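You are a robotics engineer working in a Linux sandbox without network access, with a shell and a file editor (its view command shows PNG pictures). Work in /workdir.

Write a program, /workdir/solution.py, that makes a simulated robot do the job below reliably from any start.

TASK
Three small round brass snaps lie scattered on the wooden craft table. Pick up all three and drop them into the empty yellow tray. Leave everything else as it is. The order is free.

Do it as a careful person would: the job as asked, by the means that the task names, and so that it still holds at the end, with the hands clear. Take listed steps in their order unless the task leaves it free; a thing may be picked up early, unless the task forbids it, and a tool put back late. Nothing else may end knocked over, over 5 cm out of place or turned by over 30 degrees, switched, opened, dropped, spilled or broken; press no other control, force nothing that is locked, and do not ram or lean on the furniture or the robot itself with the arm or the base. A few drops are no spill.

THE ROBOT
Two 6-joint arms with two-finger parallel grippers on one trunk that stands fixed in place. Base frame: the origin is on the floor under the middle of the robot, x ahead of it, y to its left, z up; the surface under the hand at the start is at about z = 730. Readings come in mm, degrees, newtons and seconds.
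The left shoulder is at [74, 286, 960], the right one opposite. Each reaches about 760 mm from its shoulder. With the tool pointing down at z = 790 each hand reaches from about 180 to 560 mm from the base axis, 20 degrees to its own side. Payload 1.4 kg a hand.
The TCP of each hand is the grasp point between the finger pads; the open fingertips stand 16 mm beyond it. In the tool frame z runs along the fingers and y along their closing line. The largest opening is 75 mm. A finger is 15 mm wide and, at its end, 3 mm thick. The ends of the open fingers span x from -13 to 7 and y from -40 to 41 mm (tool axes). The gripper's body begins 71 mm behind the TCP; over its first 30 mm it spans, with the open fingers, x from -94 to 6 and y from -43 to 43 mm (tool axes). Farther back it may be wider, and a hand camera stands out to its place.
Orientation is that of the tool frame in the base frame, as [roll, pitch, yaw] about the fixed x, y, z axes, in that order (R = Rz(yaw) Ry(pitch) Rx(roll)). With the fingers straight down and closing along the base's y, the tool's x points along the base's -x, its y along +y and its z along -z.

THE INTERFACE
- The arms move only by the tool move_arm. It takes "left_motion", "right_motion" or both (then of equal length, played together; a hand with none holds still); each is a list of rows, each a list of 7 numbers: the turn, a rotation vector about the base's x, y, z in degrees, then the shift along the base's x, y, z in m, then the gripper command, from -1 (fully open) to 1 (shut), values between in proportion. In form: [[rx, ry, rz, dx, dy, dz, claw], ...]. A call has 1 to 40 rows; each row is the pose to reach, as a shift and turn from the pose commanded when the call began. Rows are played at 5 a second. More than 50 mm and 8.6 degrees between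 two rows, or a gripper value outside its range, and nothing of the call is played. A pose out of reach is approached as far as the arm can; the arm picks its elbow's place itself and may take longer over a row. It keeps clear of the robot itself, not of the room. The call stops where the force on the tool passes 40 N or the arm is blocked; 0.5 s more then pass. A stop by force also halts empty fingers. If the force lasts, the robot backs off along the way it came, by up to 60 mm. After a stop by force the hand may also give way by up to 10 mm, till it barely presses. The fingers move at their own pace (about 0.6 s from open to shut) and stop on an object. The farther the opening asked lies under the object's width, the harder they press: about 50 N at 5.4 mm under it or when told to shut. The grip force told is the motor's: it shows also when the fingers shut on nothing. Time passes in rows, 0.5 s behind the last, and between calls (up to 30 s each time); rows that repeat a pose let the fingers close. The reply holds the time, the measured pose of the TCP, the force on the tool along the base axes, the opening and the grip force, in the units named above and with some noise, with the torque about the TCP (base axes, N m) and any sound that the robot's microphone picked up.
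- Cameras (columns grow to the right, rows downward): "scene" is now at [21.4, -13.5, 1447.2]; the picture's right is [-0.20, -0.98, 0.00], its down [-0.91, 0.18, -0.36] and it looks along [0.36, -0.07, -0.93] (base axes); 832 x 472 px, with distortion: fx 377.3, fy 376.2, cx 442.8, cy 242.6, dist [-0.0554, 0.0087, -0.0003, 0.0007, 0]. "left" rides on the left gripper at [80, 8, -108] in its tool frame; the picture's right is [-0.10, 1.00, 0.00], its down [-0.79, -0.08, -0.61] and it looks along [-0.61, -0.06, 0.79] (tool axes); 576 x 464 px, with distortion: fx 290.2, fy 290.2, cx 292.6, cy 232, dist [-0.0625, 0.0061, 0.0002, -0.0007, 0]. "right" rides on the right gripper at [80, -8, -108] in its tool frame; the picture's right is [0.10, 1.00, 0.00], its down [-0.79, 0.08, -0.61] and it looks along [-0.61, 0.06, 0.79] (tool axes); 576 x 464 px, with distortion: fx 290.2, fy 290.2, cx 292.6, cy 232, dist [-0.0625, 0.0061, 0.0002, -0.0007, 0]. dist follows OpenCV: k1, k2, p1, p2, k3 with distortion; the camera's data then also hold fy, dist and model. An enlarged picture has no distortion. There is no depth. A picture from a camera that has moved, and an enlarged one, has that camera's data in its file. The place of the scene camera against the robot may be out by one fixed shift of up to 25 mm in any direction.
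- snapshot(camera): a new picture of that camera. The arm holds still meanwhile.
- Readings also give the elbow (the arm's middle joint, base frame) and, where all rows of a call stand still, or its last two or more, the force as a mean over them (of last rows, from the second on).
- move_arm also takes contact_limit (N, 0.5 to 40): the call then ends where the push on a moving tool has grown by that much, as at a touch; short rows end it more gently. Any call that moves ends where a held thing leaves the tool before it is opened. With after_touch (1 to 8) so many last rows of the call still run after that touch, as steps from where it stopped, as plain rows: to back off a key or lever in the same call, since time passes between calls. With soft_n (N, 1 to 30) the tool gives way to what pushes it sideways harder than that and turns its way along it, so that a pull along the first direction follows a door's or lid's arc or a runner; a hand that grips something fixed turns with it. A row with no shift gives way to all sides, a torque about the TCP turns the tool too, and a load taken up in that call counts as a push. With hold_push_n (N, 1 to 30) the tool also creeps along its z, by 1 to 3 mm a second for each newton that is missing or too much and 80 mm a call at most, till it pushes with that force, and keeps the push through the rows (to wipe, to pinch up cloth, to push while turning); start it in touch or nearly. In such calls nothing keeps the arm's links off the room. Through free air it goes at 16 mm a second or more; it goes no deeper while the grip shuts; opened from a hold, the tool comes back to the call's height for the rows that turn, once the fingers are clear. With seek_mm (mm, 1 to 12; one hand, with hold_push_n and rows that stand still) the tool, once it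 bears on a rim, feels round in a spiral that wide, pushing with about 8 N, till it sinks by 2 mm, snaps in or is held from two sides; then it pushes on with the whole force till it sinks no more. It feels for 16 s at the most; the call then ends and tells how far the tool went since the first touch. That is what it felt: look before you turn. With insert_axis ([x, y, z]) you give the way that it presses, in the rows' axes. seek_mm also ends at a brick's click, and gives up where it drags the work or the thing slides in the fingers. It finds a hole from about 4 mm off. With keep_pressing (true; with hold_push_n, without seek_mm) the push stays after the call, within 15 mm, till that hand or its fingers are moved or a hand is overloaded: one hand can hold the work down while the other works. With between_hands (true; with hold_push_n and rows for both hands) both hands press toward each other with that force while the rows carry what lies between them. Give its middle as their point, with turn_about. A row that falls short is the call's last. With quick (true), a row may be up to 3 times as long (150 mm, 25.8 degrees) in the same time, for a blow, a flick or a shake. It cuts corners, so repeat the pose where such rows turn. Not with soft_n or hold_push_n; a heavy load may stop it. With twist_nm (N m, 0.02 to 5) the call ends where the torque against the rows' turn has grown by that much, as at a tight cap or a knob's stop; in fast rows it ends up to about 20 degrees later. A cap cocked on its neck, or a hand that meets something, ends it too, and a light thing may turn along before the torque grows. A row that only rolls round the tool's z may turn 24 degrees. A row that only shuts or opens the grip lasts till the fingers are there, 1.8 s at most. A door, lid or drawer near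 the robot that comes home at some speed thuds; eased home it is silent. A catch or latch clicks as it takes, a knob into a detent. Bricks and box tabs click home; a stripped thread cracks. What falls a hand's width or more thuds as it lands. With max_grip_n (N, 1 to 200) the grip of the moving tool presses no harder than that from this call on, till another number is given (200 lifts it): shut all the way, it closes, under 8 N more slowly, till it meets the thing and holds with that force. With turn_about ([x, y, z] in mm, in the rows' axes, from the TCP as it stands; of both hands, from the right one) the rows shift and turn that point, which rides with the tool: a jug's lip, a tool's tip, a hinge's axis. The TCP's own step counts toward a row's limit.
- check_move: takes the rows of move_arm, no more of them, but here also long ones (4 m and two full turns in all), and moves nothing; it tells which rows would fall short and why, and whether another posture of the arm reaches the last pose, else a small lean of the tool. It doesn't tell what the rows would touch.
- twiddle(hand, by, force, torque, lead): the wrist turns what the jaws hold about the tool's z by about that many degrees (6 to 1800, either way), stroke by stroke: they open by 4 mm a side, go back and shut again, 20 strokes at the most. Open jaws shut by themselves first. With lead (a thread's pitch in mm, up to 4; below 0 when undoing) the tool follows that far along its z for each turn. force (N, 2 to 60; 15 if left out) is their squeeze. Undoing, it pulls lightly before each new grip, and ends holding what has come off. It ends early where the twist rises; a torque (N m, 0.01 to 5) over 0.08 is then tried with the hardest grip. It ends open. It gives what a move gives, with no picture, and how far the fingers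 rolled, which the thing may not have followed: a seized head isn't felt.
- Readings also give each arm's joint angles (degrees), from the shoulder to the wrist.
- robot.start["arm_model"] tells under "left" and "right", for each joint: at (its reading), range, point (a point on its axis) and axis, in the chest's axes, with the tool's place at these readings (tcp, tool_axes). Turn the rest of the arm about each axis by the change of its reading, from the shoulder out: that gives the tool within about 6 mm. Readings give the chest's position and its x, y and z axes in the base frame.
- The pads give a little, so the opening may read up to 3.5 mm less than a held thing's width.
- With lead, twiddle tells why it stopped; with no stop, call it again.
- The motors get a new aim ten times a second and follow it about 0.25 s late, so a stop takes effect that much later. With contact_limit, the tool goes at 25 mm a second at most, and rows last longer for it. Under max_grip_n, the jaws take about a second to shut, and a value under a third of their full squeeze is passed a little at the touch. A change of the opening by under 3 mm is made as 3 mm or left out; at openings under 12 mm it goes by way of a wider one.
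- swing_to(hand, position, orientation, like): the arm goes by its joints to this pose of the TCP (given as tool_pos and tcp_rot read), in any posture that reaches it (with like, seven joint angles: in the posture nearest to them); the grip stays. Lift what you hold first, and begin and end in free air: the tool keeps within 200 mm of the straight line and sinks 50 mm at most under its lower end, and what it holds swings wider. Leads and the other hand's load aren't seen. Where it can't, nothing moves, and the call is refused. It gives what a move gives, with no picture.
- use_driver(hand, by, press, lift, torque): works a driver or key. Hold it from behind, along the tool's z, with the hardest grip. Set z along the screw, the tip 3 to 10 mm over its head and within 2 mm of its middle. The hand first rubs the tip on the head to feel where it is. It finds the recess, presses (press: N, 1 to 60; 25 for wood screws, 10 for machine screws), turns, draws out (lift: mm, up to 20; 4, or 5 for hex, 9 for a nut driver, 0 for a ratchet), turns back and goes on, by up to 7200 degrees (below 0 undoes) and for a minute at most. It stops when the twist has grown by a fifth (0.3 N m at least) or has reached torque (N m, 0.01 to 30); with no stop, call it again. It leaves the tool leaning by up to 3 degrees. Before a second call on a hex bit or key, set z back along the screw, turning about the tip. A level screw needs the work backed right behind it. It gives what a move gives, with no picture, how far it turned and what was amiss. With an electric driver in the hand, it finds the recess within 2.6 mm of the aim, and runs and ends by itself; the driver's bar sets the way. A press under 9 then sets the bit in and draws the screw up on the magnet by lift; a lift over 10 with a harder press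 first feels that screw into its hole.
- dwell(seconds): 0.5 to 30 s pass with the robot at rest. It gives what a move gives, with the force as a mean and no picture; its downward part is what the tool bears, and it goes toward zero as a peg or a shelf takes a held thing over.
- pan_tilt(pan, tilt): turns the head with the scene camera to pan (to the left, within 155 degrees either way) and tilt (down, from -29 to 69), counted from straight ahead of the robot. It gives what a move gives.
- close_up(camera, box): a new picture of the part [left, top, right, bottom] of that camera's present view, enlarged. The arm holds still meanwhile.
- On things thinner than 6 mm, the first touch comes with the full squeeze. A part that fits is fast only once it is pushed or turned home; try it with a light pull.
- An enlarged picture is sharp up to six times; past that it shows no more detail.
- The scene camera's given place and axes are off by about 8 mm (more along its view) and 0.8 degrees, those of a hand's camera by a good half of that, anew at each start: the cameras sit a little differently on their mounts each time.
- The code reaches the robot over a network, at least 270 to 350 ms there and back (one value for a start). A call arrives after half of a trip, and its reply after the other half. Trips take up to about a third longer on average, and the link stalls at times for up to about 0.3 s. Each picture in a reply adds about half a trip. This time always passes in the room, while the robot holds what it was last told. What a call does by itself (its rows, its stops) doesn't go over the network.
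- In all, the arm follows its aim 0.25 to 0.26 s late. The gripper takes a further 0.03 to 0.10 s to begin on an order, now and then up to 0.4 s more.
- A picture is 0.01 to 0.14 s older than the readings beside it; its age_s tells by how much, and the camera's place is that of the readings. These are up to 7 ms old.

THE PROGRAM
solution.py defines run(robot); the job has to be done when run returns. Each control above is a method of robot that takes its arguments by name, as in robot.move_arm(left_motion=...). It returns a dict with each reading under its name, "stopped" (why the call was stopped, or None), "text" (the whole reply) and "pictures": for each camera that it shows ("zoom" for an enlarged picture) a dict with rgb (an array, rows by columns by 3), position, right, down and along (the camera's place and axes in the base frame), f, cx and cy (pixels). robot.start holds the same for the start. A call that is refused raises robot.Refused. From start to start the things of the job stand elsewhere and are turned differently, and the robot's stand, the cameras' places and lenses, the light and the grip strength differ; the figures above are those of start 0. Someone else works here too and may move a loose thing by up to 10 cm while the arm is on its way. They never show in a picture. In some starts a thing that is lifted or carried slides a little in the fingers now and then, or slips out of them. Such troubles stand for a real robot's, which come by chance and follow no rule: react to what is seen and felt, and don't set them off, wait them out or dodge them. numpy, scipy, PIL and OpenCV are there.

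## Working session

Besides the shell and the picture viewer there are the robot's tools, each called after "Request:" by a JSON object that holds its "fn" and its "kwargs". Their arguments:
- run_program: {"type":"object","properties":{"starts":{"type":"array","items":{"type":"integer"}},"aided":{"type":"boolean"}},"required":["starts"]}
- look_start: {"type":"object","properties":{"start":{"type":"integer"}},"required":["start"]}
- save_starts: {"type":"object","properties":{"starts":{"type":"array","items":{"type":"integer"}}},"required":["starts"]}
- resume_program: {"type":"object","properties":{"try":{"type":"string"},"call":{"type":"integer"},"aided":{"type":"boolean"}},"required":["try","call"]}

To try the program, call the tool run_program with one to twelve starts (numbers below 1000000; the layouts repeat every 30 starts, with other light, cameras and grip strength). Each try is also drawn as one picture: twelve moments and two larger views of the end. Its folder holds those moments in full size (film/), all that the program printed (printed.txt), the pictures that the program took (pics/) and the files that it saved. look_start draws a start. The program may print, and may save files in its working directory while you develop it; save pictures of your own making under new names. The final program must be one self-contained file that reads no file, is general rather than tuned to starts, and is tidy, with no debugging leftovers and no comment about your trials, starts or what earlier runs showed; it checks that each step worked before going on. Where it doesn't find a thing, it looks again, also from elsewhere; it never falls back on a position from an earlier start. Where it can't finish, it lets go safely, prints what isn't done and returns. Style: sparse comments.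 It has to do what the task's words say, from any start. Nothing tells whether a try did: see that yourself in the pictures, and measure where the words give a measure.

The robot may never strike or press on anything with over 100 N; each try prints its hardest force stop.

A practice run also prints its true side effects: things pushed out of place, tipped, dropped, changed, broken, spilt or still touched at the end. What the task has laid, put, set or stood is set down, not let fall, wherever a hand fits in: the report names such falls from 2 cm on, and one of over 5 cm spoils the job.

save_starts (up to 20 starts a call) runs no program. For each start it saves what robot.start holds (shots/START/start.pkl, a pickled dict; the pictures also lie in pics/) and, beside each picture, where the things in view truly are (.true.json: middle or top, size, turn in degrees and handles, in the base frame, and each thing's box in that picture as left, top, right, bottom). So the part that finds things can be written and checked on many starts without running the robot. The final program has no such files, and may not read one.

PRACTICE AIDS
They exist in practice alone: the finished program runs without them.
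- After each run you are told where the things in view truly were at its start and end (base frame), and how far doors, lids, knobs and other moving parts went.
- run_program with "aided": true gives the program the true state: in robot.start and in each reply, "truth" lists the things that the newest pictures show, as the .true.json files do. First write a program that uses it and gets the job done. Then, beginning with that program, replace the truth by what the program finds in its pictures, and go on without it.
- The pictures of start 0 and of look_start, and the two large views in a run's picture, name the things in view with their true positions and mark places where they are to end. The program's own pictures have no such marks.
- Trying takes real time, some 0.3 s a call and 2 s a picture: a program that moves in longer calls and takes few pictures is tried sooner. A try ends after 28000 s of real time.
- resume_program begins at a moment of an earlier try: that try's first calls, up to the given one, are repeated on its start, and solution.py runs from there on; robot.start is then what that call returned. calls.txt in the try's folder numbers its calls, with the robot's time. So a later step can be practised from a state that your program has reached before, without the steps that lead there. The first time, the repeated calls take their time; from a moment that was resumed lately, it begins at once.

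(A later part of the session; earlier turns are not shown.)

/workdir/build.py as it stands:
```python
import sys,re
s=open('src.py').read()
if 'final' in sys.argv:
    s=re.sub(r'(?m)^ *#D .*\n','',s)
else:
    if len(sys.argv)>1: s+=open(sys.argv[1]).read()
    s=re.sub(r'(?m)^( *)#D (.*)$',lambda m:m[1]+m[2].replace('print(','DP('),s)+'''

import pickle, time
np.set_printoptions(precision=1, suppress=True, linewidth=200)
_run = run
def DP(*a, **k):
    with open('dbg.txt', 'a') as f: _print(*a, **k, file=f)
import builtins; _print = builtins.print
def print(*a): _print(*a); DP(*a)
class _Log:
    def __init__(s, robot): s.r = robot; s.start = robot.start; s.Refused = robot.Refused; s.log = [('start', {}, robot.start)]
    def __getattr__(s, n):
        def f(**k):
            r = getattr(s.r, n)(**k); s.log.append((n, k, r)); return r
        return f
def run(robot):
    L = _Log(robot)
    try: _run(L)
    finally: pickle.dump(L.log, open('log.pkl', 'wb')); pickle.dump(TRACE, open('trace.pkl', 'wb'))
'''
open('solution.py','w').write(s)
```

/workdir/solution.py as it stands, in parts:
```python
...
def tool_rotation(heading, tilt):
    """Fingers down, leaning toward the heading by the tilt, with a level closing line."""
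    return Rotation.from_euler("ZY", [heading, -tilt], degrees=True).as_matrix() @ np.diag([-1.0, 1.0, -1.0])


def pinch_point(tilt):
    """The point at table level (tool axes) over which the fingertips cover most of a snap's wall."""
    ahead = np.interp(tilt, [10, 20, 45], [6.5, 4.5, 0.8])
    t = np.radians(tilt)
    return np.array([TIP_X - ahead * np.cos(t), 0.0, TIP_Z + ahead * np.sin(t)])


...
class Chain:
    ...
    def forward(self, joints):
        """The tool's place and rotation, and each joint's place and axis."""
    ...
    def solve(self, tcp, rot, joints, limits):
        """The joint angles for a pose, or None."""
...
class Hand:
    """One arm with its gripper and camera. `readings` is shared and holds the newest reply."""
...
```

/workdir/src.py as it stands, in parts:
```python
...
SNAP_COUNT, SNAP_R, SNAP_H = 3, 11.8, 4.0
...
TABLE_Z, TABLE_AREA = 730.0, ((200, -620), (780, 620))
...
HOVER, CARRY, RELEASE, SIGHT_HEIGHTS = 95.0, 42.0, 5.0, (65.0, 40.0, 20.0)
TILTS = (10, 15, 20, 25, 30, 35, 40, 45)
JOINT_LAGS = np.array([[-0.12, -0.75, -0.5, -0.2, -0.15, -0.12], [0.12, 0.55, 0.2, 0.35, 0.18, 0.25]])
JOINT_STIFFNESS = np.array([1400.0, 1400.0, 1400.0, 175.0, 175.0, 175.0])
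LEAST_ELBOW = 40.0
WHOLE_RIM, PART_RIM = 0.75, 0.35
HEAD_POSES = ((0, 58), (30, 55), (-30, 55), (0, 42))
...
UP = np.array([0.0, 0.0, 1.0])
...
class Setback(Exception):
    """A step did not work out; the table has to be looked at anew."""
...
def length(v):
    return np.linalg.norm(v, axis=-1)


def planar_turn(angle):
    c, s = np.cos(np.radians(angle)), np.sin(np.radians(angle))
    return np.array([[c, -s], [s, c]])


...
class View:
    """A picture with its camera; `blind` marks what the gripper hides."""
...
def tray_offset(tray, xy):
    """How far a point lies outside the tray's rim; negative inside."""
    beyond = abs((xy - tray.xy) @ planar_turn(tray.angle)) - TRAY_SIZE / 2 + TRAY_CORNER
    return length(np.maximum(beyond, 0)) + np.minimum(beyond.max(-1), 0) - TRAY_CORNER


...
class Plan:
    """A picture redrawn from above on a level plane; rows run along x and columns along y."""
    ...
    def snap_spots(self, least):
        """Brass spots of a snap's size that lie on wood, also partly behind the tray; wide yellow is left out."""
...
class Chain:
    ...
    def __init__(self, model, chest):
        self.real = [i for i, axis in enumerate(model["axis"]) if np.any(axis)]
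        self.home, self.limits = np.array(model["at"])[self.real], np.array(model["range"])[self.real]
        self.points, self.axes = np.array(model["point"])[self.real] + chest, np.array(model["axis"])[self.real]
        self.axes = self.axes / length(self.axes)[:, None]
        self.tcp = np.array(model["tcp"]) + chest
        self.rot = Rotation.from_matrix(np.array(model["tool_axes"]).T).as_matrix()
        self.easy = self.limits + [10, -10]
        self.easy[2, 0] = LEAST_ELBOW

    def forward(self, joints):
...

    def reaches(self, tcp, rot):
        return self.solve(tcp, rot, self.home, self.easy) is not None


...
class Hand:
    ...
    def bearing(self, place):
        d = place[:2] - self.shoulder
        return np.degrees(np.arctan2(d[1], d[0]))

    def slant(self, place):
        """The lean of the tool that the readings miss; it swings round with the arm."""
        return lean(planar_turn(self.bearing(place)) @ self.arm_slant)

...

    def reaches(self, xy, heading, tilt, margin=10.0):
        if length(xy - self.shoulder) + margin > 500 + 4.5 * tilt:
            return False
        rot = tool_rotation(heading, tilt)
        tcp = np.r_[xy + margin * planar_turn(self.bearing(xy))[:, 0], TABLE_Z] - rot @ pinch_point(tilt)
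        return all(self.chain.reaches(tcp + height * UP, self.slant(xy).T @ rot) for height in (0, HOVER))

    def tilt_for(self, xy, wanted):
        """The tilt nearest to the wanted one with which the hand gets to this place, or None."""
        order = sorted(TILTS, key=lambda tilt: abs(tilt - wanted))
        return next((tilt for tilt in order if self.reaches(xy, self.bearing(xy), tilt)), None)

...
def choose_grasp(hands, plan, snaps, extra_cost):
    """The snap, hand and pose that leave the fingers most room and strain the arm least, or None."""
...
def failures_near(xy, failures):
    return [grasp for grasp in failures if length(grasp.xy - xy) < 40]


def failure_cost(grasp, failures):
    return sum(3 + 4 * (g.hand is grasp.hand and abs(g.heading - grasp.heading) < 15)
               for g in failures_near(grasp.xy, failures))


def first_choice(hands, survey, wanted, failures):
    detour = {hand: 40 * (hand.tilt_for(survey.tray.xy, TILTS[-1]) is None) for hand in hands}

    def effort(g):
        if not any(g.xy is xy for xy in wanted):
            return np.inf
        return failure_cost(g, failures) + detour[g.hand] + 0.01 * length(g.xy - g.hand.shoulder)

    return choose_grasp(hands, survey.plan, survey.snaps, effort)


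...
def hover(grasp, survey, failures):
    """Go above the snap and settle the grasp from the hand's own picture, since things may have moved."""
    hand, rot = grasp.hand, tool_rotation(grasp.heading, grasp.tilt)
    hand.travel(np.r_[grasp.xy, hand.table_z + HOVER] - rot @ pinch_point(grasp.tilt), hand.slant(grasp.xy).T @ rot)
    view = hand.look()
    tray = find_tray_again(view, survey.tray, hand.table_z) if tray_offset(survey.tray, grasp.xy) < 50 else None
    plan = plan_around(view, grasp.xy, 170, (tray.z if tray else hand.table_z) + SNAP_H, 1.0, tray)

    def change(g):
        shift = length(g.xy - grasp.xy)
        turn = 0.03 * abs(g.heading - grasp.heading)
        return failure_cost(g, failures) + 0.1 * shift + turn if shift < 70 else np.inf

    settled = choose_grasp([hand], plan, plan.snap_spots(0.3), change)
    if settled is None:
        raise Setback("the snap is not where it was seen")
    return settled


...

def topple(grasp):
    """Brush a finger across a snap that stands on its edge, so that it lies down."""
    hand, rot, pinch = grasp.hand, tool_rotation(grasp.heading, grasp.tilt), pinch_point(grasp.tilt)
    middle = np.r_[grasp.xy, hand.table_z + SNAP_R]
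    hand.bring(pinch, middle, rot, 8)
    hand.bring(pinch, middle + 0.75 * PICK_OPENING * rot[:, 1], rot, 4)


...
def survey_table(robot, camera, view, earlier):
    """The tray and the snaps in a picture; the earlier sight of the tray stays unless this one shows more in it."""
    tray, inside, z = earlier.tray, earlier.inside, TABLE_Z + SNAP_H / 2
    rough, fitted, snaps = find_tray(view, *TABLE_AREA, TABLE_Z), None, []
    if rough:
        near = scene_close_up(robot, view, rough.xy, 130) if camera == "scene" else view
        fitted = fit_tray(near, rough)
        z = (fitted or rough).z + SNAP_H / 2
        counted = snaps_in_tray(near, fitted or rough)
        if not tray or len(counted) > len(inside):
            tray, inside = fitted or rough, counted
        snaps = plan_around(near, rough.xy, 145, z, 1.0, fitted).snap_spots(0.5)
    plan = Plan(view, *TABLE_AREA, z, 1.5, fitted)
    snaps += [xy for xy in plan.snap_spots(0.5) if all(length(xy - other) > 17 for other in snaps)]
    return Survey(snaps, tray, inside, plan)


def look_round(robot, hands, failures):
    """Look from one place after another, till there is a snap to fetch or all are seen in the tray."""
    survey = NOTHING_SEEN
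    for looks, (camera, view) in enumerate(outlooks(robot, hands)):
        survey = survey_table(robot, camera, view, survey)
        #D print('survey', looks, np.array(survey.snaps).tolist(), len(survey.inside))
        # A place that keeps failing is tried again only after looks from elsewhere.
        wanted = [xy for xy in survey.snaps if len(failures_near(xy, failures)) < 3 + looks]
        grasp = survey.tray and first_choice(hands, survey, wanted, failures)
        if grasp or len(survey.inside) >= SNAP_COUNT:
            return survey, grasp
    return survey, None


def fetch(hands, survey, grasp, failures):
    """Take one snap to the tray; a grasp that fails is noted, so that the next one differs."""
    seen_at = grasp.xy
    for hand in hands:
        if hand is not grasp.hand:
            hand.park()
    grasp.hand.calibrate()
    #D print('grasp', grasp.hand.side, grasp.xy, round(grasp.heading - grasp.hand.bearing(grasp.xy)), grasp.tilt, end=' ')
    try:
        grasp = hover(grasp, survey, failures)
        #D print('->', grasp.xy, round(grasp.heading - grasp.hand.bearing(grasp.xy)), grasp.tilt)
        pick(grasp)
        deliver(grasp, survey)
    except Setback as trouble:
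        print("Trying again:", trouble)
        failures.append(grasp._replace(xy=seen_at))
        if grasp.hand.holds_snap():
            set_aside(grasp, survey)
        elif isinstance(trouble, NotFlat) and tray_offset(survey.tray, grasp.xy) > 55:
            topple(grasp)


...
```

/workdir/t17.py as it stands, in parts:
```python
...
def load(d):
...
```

```bash
cd /workdir && python3 build.py final && cat > t23.py <<'E'
import pickle,numpy as np,types
import solution as S
st=pickle.load(open('shots/29/start.pkl','rb'))
rob=types.SimpleNamespace(start=st); h=S.Hand(rob,'right',dict(st))
c=h.chain
print(c.limits, c.home, h.shoulder)
for e in (0,5,10,15,20,25,30,40):
    j=c.home.copy(); j[2]=e
    t,r,p,a=c.forward(j)
    print(e, np.linalg.norm(p[4]-p[1]).round(1), np.linalg.norm(p[3]-p[1]).round(1))
for tilt in (43.5,45,48):
  for le in (40,25,18,10):
    lim=c.limits+[10,-10]; lim[2,0]=le
    out=[]
    for hgt in (0,65,95):
        best=0
        for r in range(640,720,2):
            rot=S.tool_rotation(0,tilt)
            tcp=np.r_[h.shoulder+[r,0],730+hgt]-rot@S.pinch_point(tilt)
            if c.solve(tcp,rot,c.home,lim) is not None: best=r
        out.append(best)
    print(tilt,le,out)
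E
python3 t23.py; cat runs/024*239*/printed.txt | head -40; ls runs | tail -20
```

```text
[[-148.  173.]
 [ -88.  118.]
 [   2.  175.]
 [ -88.   88.]
 [   2.  178.]
 [-118.  118.]] [22.5  22.77 84.7  72.24 89.61 22.31] [  60.2 -300.1]
0 569.1 512.4
5 568.7 514.6
10 567.1 515.9
15 564.5 516.1
20 560.8 515.4
25 556.0 513.7
30 550.2 511.0
40 535.5 502.7
43.5 40 [662, 660, 656]
43.5 25 [674, 670, 666]
43.5 18 [676, 674, 668]
43.5 10 [676, 674, 670]
45 40 [668, 666, 662]
45 25 [680, 676, 672]
45 18 [682, 678, 676]
45 10 [682, 680, 676]
48 40 [680, 678, 674]
48 25 [690, 688, 686]
48 18 [692, 690, 688]
48 10 [692, 692, 688]
Trying again: the snap has gone from under the hand
Trying again: the snap is not where it was seen
Trying again: the snap is not where it was seen
Trying again: the snap is not where it was seen
Trying again: the snap is not where it was seen
Trying again: the snap is not where it was seen
Trying again: the snap has gone from under the hand
Trying again: the snap is not where it was seen
Trying again: the snap is not where it was seen
Trying again: the snap has gone from under the hand
Trying again: the snap is not where it was seen
Trying again: the snap is not where it was seen
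Trying again: the snap is not where it was seen
Trying again: the snap is not where it was seen
Trying again: the snap is not where it was seen
Trying again: the snap is not where it was seen
Trying again: the snap has gone from under the hand
Trying again: the snap has gone from under the hand
Not done: only 2 of the 3 snaps are seen in the tray.
020_start11
020_start13
020_start46
021_start41
021_start42
022_start41
022_start43
022_start46
023_start46
024_start231
024_start232
024_start233
024_start234
024_start235
024_start236
024_start237
024_start238
024_start239
024_start240
025_start41
```

```bash
cd /workdir && python3 - <<'E'
s=open('src.py').read()
def rep(a,b):
    global s
    assert s.count(a)==1,(a,s.count(a))
    s=s.replace(a,b)
rep("TILTS = (10, 15, 20, 25, 30, 35, 40, 45)","TILTS = (10, 15, 20, 25, 30, 35, 40, 45, 48)")
rep("LEAST_ELBOW = 40.0\n","")
rep("""        self.easy = self.limits + [10, -10]
        self.easy[2, 0] = LEAST_ELBOW
""","")
rep("""    def reaches(self, tcp, rot):
        return self.solve(tcp, rot, self.home, self.easy) is not None
""","""    def reaches(self, tcp, rot, least_elbow):
        easy = self.limits + [10, -10]
        easy[2, 0] = least_elbow
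        return self.solve(tcp, rot, self.home, easy) is not None
""")
rep("""    def reaches(self, xy, heading, tilt, margin=10.0):
        if length(xy - self.shoulder) + margin > 500 + 4.5 * tilt:
            return False
        rot = tool_rotation(heading, tilt)
        tcp = np.r_[xy + margin * planar_turn(self.bearing(xy))[:, 0], TABLE_Z] - rot @ pinch_point(tilt)
        return all(self.chain.reaches(tcp + height * UP, self.slant(xy).T @ rot) for height in (0, HOVER))
""","""    def reaches(self, xy, heading, tilt):
        \"\"\"Whether the hand gets to a place; the greatest tilts serve the far end and keep less in reserve.\"\"\"
        margin, elbow = (np.interp(tilt, TILTS[-3:], reserve) for reserve in ([10, 8, 0], [40, 30, 18]))
        if length(xy - self.shoulder) + margin > 500 + 4.5 * tilt:
            return False
        rot = tool_rotation(heading, tilt)
        tcp = np.r_[xy + margin * planar_turn(self.bearing(xy))[:, 0], TABLE_Z] - rot @ pinch_point(tilt)
        return all(self.chain.reaches(tcp + height * UP, self.slant(xy).T @ rot, elbow) for height in (0, HOVER))
""")
rep("""def first_choice(hands, survey, wanted, failures):
    detour = {hand: 40 * (hand.tilt_for(survey.tray.xy, TILTS[-1]) is None) for hand in hands}

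    def effort(g):
        if not any(g.xy is xy for xy in wanted):
            return np.inf
        return failure_cost(g, failures) + detour[g.hand] + 0.01 * length(g.xy - g.hand.shoulder)

    return choose_grasp(hands, survey.plan, survey.snaps, effort)
""","""def first_choice(hands, survey, failures, patience):
    detour = {hand: 40 * (hand.tilt_for(survey.tray.xy, TILTS[-1]) is None) for hand in hands}

    def effort(g):
        if len(failures_near(g.xy, failures)) >= patience:
            return np.inf
        return failure_cost(g, failures) + detour[g.hand] + 0.01 * length(g.xy - g.hand.shoulder)

    # From afar a snap may seem just out of reach; then the hand goes near it and looks for itself.
    choices = (choose_grasp(hands, survey.plan, [xy - [short, 0] for xy in survey.snaps], effort) for short in (0, 30))
    return next(filter(None, choices), None)
""")
rep("""        wanted = [xy for xy in survey.snaps if len(failures_near(xy, failures)) < 3 + looks]
        grasp = survey.tray and first_choice(hands, survey, wanted, failures)
""","""        grasp = survey.tray and first_choice(hands, survey, failures, patience=3 + looks)
""")
rep("""    snaps += [xy for xy in plan.snap_spots(0.5) if all(length(xy - other) > 17 for other in snaps)]
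""","""    snaps += [xy for xy in plan.snap_spots(0.5) if all(length(xy - other) > 17 for other in snaps)]
    if tray and not fitted:
        # A corner of the tray that is seen by itself looks like a snap.
        snaps = [xy for xy in snaps if tray_offset(tray, xy) > 45]
""")
rep("""        raise Setback("the snap is not where it was seen")""","""        raise Setback("there is no snap within reach where one was seen")""")
open('src.py','w').write(s)
E
python3 build.py && cat res.py seq.sh
```

```text
import sys,re,glob,numpy as np
for d in sorted(glob.glob(f'runs/{sys.argv[1]}_*'),key=lambda d:int(d.split('start')[1])):
    t=open(d+'/dbg.txt').read()
    if len(sys.argv)>2:
        if d.endswith(sys.argv[2]): print('\n'.join(l[:170] for l in t.splitlines() if 'tray fit' not in l or len(sys.argv)>3))
        continue
    f=lambda pat:[np.array(m.split(),float) for m in re.findall(pat,t)]
    T=np.array(f(r'touch \[(.*?)\]'));D=np.array(f(r'down \[(.*?)\]'))
    print(d[5:],'touches',len(T),'max',abs(T).max(0),'down',D[:,2],'agree',min(map(float,re.findall(r'\] ([\d.]+) slant',t))),'open',re.findall(r'shut (\S+)',t),re.findall(r'down .*\] (\S+)',t),re.findall(r'in tray (.*)',t)[-1],'looks',max(re.findall(r'survey (\d+)',t)),'cal',t.count('shift'),[g for g in re.findall(r'-> \[.*\] (.*)',t) if g!='0 10'])
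    for l in re.findall(r'(?m)(?:Trying|Not done|   set aside).*$',t): print('     ',l[:200])
for s in ${@:2}; do python3 res.py $1 start$s | grep -E "sight 20|soft|Trying|touch|Done|done" | sed -E 's/ +sight [0-9.]+ [0-9] \[ *[-0-9.]+ +[-0-9.]+ +([0-9.]+) *\]/ z\1/; s/ slant//; s/Trying again://; s/ +touch (\[[^]]*\]).*/ T\1/; s/ +soft .* shut ([0-9.]+).*/ shut \1/; s/TEST dropped at.*/DROP/; s/ +/ /g' | tr -d '\n' | sed -E 's/(shut [0-9.]+)/\1\n/g' | cut -c1-230; echo; done
```

Request:
{"fn": "run_program", "kwargs": {"starts": [239]}}

```text
start 239: the program ran to its end; ended at 146 s after 85 calls; force stops 0; side effects: none; picture: runs/026_start239/film.png
truly, at the start (base frame, mm): brass snap middle [455.0, 228.0, 732.0], turned 143.0 degrees; badge tray middle [506.0, 54.0, 742.0], turned -107.0 degrees; brass snap middle [600.0, -85.0, 732.0], turned -45.0 degrees; brass snap middle [505.0, -99.0, 732.0], turned 145.0 degrees; badge shell middle [725.0, 235.0, 736.0], turned 0.0 degrees; badge shell middle [726.0, 166.0, 736.0], turned 0.0 degrees
truly, at the end (base frame, mm): brass snap middle [515.0, 24.0, 736.0], turned 126.0 degrees; badge tray middle [506.0, 54.0, 742.0], turned -107.0 degrees; brass snap middle [498.0, 55.0, 736.0], turned -30.0 degrees; brass snap middle [527.0, 74.0, 736.0], turned 158.0 degrees
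Done: the snaps are in the tray.
```

```bash
cd /workdir && python3 res.py 026 start239
```

```text
   in tray []
survey 0 [[597.0, -79.0], [456.5, 232.0], [503.0, -93.5]] 0
   shift left [-2.1 -3.9  1.8]
   shift left [-1.9 -4.1  1.6]
grasp left [456.5 232. ] 0 10 -> [453.5 228. ] 0 10
   sight 65.0 1 [455.  226.6 732.9] 1.0 slant [ 0.6 -0.6]
   sight 40.0 1 [455.5 226.6 732.6] 1.0 slant [ 0.3 -0.7]
   sight 20.0 1 [455.6 226.5 732.9] 1.0 slant [ 0.1 -1.7]
   touch [ 0.4  1.  -0.1] [-3.7, 0.1, 4.9]
   soft 21.6 shut 21.2 26.8 [0.4 2.8] -0.1
   over tray [481.6  69.4 772. ] [510.6  22.1] 728.9 729.4 -1
   over tray [513.7  22.1 773.9] [516.1  21. ] 728.9 727.3 -1
   down [ 1.9 -0.2  8.2] 21.2
   in tray [0.5]
survey 0 [[597.0, -79.0], [503.0, -95.0]] 1
   shift right [ 2.3 -0.  -2.9]
   shift right [ 2.5 -0.2 -3.1]
grasp right [503. -95.] 0 10 -> [508. -99.] 0 10
   sight 65.0 1 [508.9 -98.6 732.8] 1.0 slant [0.4 0.6]
   sight 40.0 1 [507.5 -97.4 732.9] 1.0 slant [0.6 0.5]
   sight 20.0 1 [506.9 -96.1 733.1] 1.0 slant [1.1 0.6]
   touch [ 0.6 -0.6  1.3] [0.0, -0.3, 3.3]
   soft 22.5 shut 22.1 25.0 [ 0.3 -1.1] 1.2
   over tray [484.2  42.6 772.3] [528.7  81.6] 729.1 731.0 3
   over tray [530.1  79.9 772.6] [527.   80.8] 729.1 732.5 3
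   down [1.  1.  7.9] 22.0
   in tray [0.63, 0.54]
survey 0 [[598.0, -80.0]] 2
grasp right [598. -80.] 0 30 -> [602. -84.] 0 30
   sight 65.0 1 [604.6 -84.1 733.7] 1.0 slant [1.4 1. ]
   sight 40.0 1 [602.6 -82.3 734.3] 0.98 slant [1.7 0.9]
   sight 20.0 1 [601.4 -81.  734.7] 0.97 slant [1.7 0.7]
   touch [ 0.6 -0.4  1.4] [3.9, 1.2, 2.1]
   soft 21.4 shut 21.1 26.5 [0.6 0. ] 1.3
   over tray [487.1  42.9 770.4] [497.1  63. ] 730.7 731.7 2
   over tray [500.4  63.9 777. ] [498.8  63.4] 730.7 729.7 2
   down [-0.8 -1.3  5.6] 21.1
   in tray [0.66, 0.62, 0.51]
survey 0 [] 3
Done: the snaps are in the tray.
```

View /workdir/runs/026_start239/film.png

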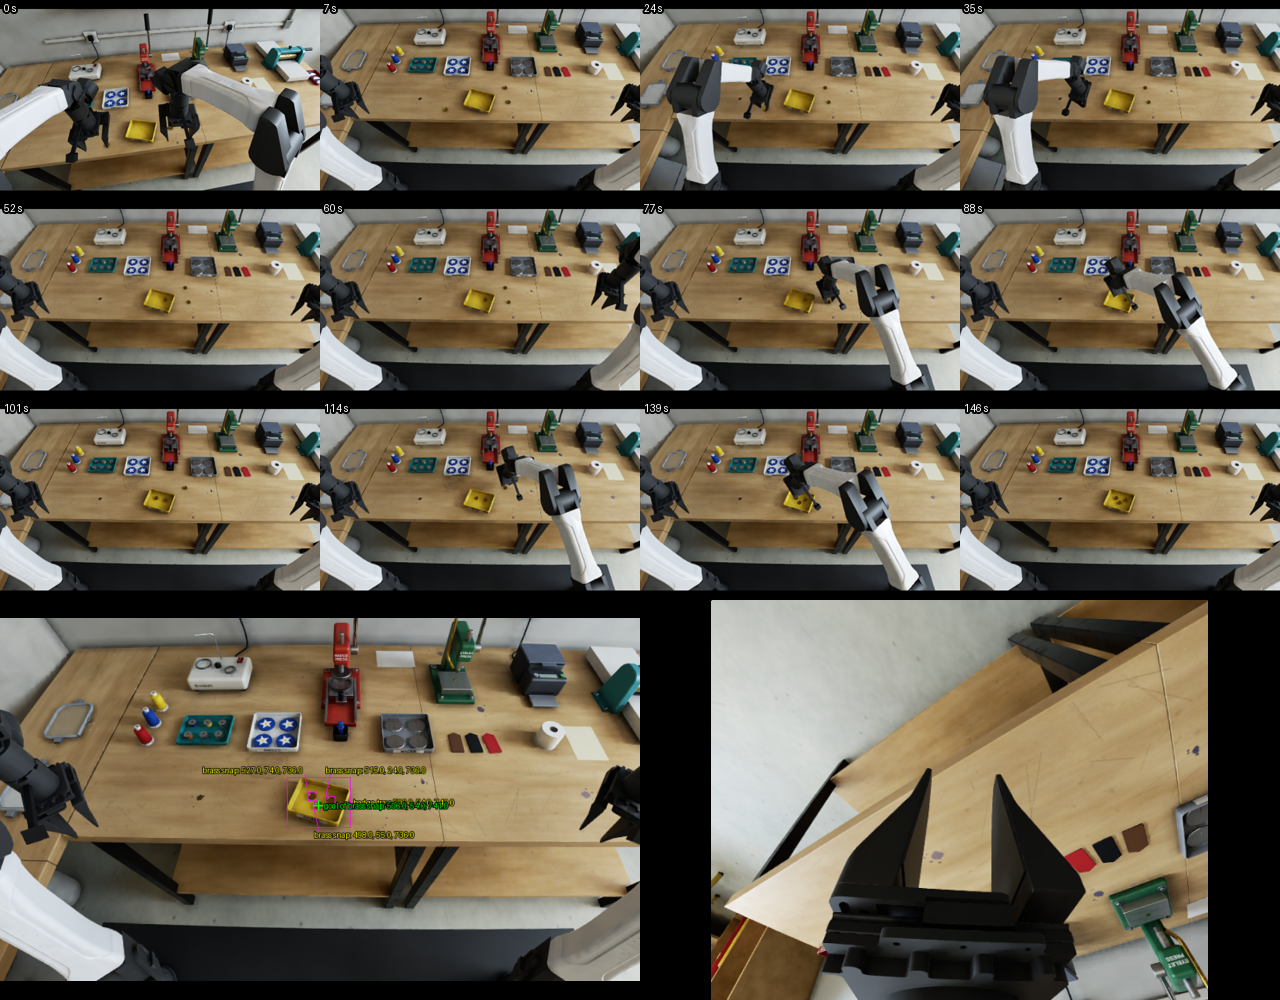

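```bash
cd /workdir && cut -c1-300 exp8.py; cat runs/024_start239/calls.txt | cut -c1-110 | sed -n 55,100p
```

```text
import pickle, zlib, base64
ORIG = pickle.loads(zlib.decompress(base64.b64decode("eJzt1X1snPV9AHC/xAnQQAVUGRmUWu3GPJKYOHb8wtvdSJsLc5OSwKJsnWcu9tl3ne0z5zNJaLKlaqM022VDzRPRpBLa1o5SCTE01ClJq53HprFKgGhBY2lXtZCyjqZVoq1FtELqnnue5xw7DokmddX++Hz+uPzevr+X7/P7OXsXHb728obInqCtsmSqXJyczA0HmyqLyrmd5WDbM00NDeXCeG5w6tbW1e2rrxjLjZQHy8Xi2OBkMW
_Hand = Hand
def Hand(robot, side, readings):
    now, robot.start = robot.start, ORIG
    h = _Hand(robot, side, dict(ORIG))
    robot.start = now
    h.readings = readings; h.aim, h.aim_opening, h.adrift = (h.pos, h.rot), h.opening, True
    return h
55 89.4 s move_arm
56 91.0 s move_arm
57 93.3 s move_arm
58 94.8 s move_arm
59 99.1 s move_arm
60 100.4 s pan_tilt
61 100.7 s snapshot
62 101.4 s close_up
63 106.5 s move_arm
64 106.8 s snapshot
65 109.1 s move_arm
66 109.5 s close_up
67 111.7 s move_arm
68 112.0 s close_up
69 114.1 s move_arm
70 117.8 s move_arm
71 119.1 s pan_tilt
72 119.5 s snapshot
73 120.2 s close_up
74 123.3 s pan_tilt
75 123.6 s snapshot
76 124.4 s close_up
77 127.5 s pan_tilt
78 127.8 s snapshot
79 128.6 s close_up
80 131.7 s pan_tilt
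81 132.1 s snapshot
82 132.8 s close_up
83 135.5 s move_arm
84 135.8 s snapshot
85 138.9 s move_arm
86 139.2 s snapshot
87 143.4 s move_arm
88 143.7 s snapshot
89 146.4 s move_arm
90 146.7 s snapshot
91 150.7 s move_arm
92 152.2 s pan_tilt
93 152.6 s snapshot
94 153.3 s close_up
95 156.5 s pan_tilt
96 156.8 s snapshot
97 157.5 s close_up
98 160.8 s pan_tilt
99 161.1 s snapshot
100 161.8 s close_up
```

```bash
cd /workdir && python3 - <<'E'
import pickle,zlib,base64,numpy as np
log=pickle.load(open('runs/026_start239/log.pkl','rb'))
st=dict(log[0][2])
st['pictures']={k:{**v,'rgb':np.zeros_like(np.asarray(v['rgb']))} for k,v in st['pictures'].items()}
b=base64.b64encode(zlib.compress(pickle.dumps(st))).decode()
L=open('exp8.py').read().split('\n')
L=[('ORIG = pickle.loads(zlib.decompress(base64.b64decode("%s")))'%b if l.startswith('ORIG') else l) for l in L]
open('exp9.py','w').write('\n'.join(L))
E
python3 build.py exp9.py
```

```text
(no output)
```

Request:
{"fn": "resume_program", "kwargs": {"try": "024_start239", "call": 70}}

```text
start 239: the program ran to its end; ended at 173 s after 35 calls; force stops 0; side effects: none; picture: runs/027_start239/film.png
truly, at the start (base frame, mm): brass snap middle [455.0, 228.0, 732.0], turned 143.0 degrees; badge tray middle [506.0, 54.0, 742.0], turned -107.0 degrees; brass snap middle [600.0, -85.0, 732.0], turned -45.0 degrees; brass snap middle [505.0, -99.0, 732.0], turned 145.0 degrees; badge shell middle [725.0, 235.0, 736.0], turned 0.0 degrees; badge shell middle [726.0, 166.0, 736.0], turned 0.0 degrees
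truly, at the end (base frame, mm): brass snap middle [512.0, 26.0, 736.0], turned 126.0 degrees; badge tray middle [506.0, 54.0, 742.0], turned -107.0 degrees; brass snap middle [495.0, 55.0, 736.0], turned -30.0 degrees; brass snap middle [526.0, 72.0, 736.0], turned 159.0 degrees
truly, parts that move: badge press die table slides from 0 (shut) to 100 (open) mm: 0 at the start, 0 to 0 on the way, 0 at the end; badge press ram slides from 0 (shut) to 36 (open) mm: -0 at the start, -0 to -0 on the way, -0 at the end
Done: the snaps are in the tray.
```

```bash
cd /workdir && python3 res.py 027 start239
```

```text
   in tray [0.64, 0.57]
survey 0 [[690.5, -47.0]] 2
   shift right [ 2.6 -0.1 -3.1]
   shift right [ 2.7 -0.3 -3.1]
grasp right [690.5 -47. ] 0 48 -> [695.5 -50. ] 0 48
   sight 65.0 1 [695.7 -49.6 736.6] 0.96 slant [1.8 0.1]
   sight 40.0 1 [692.9 -45.6 736.9] 0.74 slant [2.5 0.4]
   sight 20.0 1 [692.7 -45.1 736.6] 0.68 slant [2.5 0.6]
   touch [0.6 0.2 1.5] [5.4, 1.9, 3.0]
   soft 21.7 shut 21.2 25.9 [ 0.5 -1.5] 1.2
   over tray [484.   41.3 773.4] [495.3  60.6] 732.7 734.3 3
   over tray [496.2  60.4 778.9] [496.6  62.1] 732.7 733.6 1
   down [-1.3 -0.7  3.8] 21.2
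   in tray [0.66, 0.58, 0.58]
survey 0 [] 3
Done: the snaps are in the tray.
```

View /workdir/runs/027_start239/film.png

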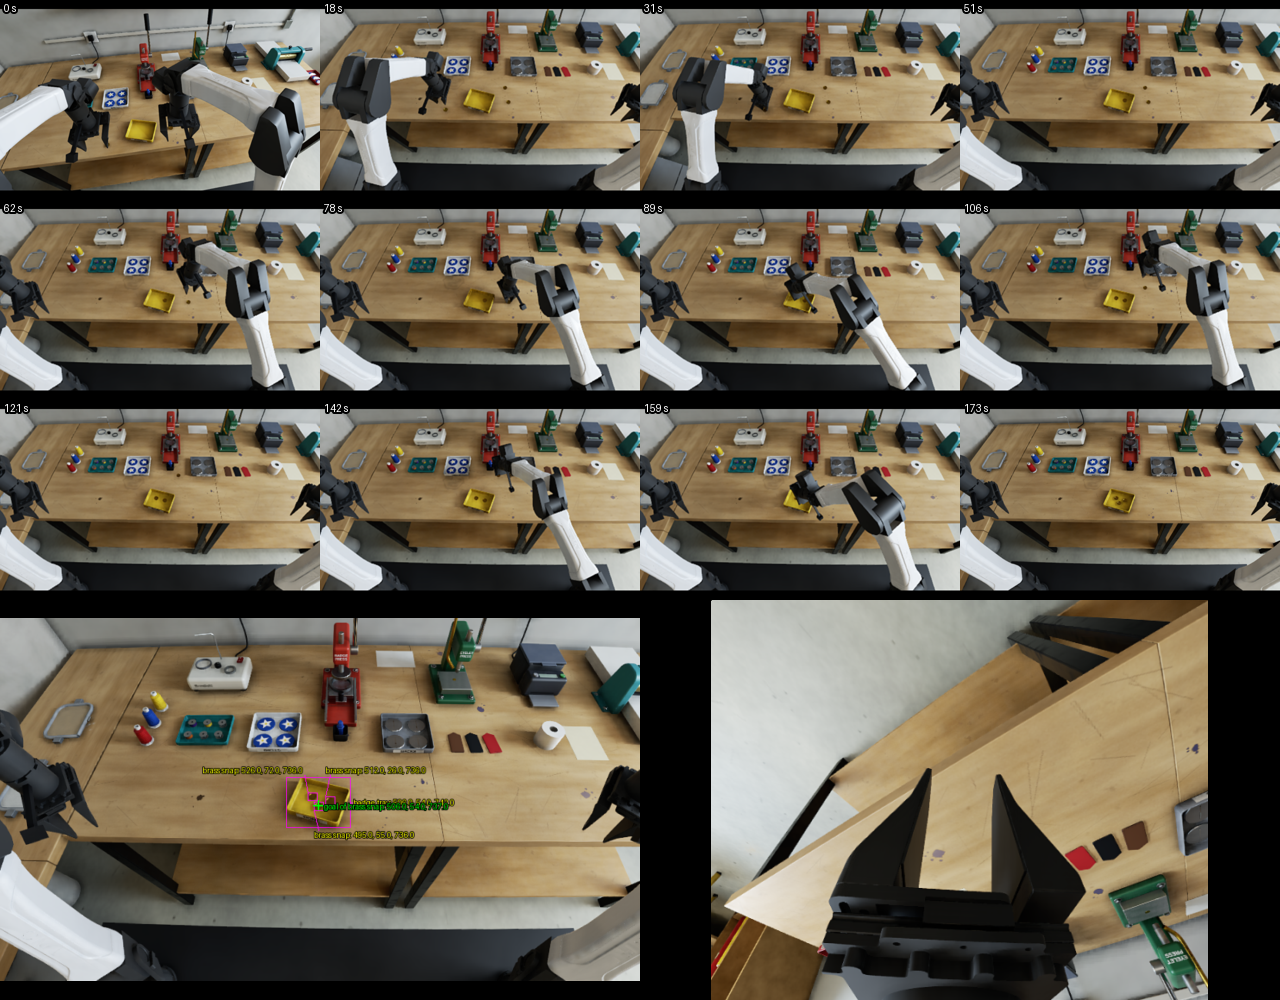

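```bash
cd /workdir && cat > t24.py <<'E'
import glob,re,ast,numpy as np
n=0
for d in sorted(glob.glob('runs/0*')):
    try: t=open(d+'/dbg.txt').read()
    except: continue
    for m in re.finditer(r'survey (\d+) (\[.*\]) (\d+)',t):
        n+=1
        s=ast.literal_eval(m[2])
        if len(s)+int(m[3])>3 or any(p[0]>665 for p in s): print(d[5:],m[0][:150])
print(n)
E
python3 t24.py | tail -50; ls runs/024_start237/pics | head -30; cat t22.py
```

```text
012_start13 survey 0 [[411.5, -158.0], [458.0, 158.5], [518.0, -138.5]] 1
012_start13 survey 0 [[459.5, 160.0], [518.0, -138.5]] 2
012_start20 survey 0 [[429.5, -174.5], [483.5, -104.0], [557.0, 227.5]] 1
012_start20 survey 0 [[483.5, -104.0], [557.0, 227.5]] 2
012_start20 survey 0 [[555.5, -147.5], [557.0, 227.5]] 2
012_start20 survey 0 [[555.5, -147.5]] 3
012_start20 survey 0 [] 4
013_start13 survey 2 [[509.0, -11.0], [306.5, 52.0]] 2
013_start20 survey 9 [[500.0, 46.0], [302.0, -236.0]] 2
013_start20 survey 9 [[500.0, 47.5], [299.0, -236.0]] 2
014_start13 survey 6 [[405.5, 65.5], [552.5, 86.5]] 2
014_start13 survey 5 [[570.5, 29.5], [569.0, 11.5]] 2
014_start13 survey 6 [[405.5, 62.5], [552.5, 83.5]] 2
014_start13 survey 5 [[570.5, 31.0], [566.0, 7.0]] 2
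022_start43 survey 6 [[402.5, 58.0], [542.0, 92.5]] 2
022_start43 survey 6 [[401.0, 59.5], [540.5, 95.5]] 2
022_start43 survey 6 [[402.5, 61.0], [542.0, 91.0]] 2
022_start43 survey 6 [[401.0, 59.5], [539.0, 92.5]] 2
022_start43 survey 6 [[401.0, 58.0], [540.5, 94.0]] 2
022_start46 survey 10 [[557.0, -125.0], [524.0, -323.0]] 2
022_start46 survey 10 [[557.0, -125.0], [524.0, -323.0]] 2
022_start46 survey 10 [[560.0, -123.5], [525.5, -323.0]] 2
027_start239 survey 0 [[690.5, -47.0]] 2
1043
000_left.json
000_left.png
000_right.json
000_right.png
000_scene.json
000_scene.png
005_scene.json
005_scene.png
006_zoom.json
006_zoom.png
008_zoom.json
008_zoom.png
011_zoom.json
011_zoom.png
013_right.json
013_right.png
016_zoom.json
016_zoom.png
018_zoom.json
018_zoom.png
020_zoom.json
020_zoom.png
030_right.json
030_right.png
032_right.json
032_right.png
040_scene.json
040_scene.png
041_zoom.json
041_zoom.png
import sys,glob,json,cv2,numpy as np,solution as S
np.set_printoptions(precision=0,suppress=True)
def view(f):
    j=json.load(open(f[:-4]+'.json')); j['rgb']=cv2.imread(f)[...,::-1]; return S.View(j)
for d in sorted(glob.glob(f'runs/{sys.argv[1]}_*')):
    seq=[]
    for f in sorted(glob.glob(d+'/pics/*scene.png'))[1:6]:
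        P=S.Plan(view(f),*S.TABLE_AREA,732,1.5); seq.append(np.array(P.snap_spots(0.5)).reshape(-1,2))
    new=[]
    for a,b in zip(seq,seq[1:]):
        for p in b:
            if len(a) and S.length(a-p).min()>15:
                gone=[q for q in a if S.length(b-q).min()>15]
                new.append((gone[0] if gone else None,p,p-gone[0] if gone else None))
    print(d[5:],[len(s) for s in seq],new)
```

```bash
cd /workdir && python3 build.py final && cat > t25.py <<'E'
import sys,glob,json,cv2,numpy as np,solution as S
from multiprocessing import Pool
def view(f):
    j=json.load(open(f[:-4]+'.json')); j['rgb']=cv2.imread(f)[...,::-1]; return S.View(j)
def job(f):
    try: v=view(f)
    except Exception as e: return []
    P=S.Plan(v,*S.TABLE_AREA,732,1.5); out=[]
    for p in P.snap_spots(0.4):
        if p[0]>640 or abs(p[1])>400:
            strong=any(S.length(p-q)<1 for q in P.snap_spots(0.5))
            out.append((f,p.round().tolist(),round(min(S.length(p-[60,300]),S.length(p-[60,-300]))),strong))
    return out
if __name__=='__main__':
    F=[f for f in sorted(glob.glob('runs/0*/pics/*scene.png')) if not f.endswith('000_scene.png')]
    print(len(F))
    R=sum(Pool(8).map(job,F,8),[])
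    seen=set()
    for r in R:
        k=(r[0].split('/')[1],round(r[1][0]/30),round(r[1][1]/30),r[3])
        if k not in seen: seen.add(k); print(r)
E
time python3 t25.py
```

```text
968
('runs/004_start0/pics/007_scene.png', [776.0, 546.0], 757, False)
('runs/005_start0/pics/006_scene.png', [776.0, 544.0], 756, False)
('runs/006_start0/pics/005_scene.png', [776.0, 544.0], 756, False)
('runs/006_start0/pics/018_scene.png', [334.0, -425.0], 301, True)
('runs/006_start11/pics/005_scene.png', [644.0, -178.0], 597, True)
('runs/007_start0/pics/005_scene.png', [776.0, 542.0], 756, False)
('runs/007_start11/pics/005_scene.png', [644.0, -178.0], 597, True)
('runs/008_start0/pics/005_scene.png', [776.0, 544.0], 756, False)
('runs/008_start0/pics/018_scene.png', [412.0, -456.0], 385, True)
('runs/008_start11/pics/005_scene.png', [644.0, -178.0], 597, True)
('runs/011_start10/pics/025_scene.png', [356.0, -422.0], 320, True)
('runs/015_start33/pics/005_scene.png', [776.0, 562.0], 762, True)
('runs/016_start101/pics/089_scene.png', [642.0, -260.0], 584, True)
('runs/016_start107/pics/005_scene.png', [774.0, 522.0], 748, True)
('runs/018_start11/pics/005_scene.png', [644.0, -178.0], 597, True)
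('runs/020_start11/pics/005_scene.png', [644.0, -178.0], 597, True)
('runs/024_start237/pics/005_scene.png', [766.0, 610.0], 771, True)
('runs/024_start239/pics/090_scene.png', [688.0, -47.0], 677, True)
('runs/024_start239/pics/093_scene.png', [684.0, -44.0], 675, True)
('runs/027_start239/pics/097_scene.png', [688.0, -47.0], 677, True)
real	1m13.357s
user	2m12.373s
sys	0m12.321s
```

```bash
cd /workdir && python3 - <<'E'
s=open('src.py').read()
a="""        elif isinstance(trouble, NotFlat) and tray_offset(survey.tray, grasp.xy) > 55:
"""
b="""        elif isinstance(trouble, NotFlat) and len(survey.inside) < SNAP_COUNT and tray_offset(survey.tray, grasp.xy) > 55:
"""
print(len(b))
b="""        elif isinstance(trouble, NotFlat) and len(survey.inside) < SNAP_COUNT:
"""
assert a in s
s=s.replace(a,b)
a="""            topple(grasp)
"""
s=s.replace(a,"""            topple(grasp, survey.tray)
""")
a='''def topple(grasp):
    """Brush a finger across a snap that stands on its edge, so that it lies down."""
'''
assert a in s
s=s.replace(a,'''def topple(grasp, tray):
    """Brush a finger across a snap that stands on its edge, so that it lies down."""
    if tray_offset(tray, grasp.xy) < 55:
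        return
''')
open('src.py','w').write(s)
E
python3 build.py final && time python3 t21.py; cp src.py src_v5.py; python3 build.py
```

```text
123
2093 gap<10 0.010033444816053512 unreachable 0.0 collide 0.00047778308647873863 tight 0.0009555661729574773 tilt>=35 0.06880076445293837
[[  9.   0.  35. 588. -80.]
 [  2.  -3.  30. 556. -15.]]
real	0m12.220s
user	0m23.362s
sys	0m0.398s
```

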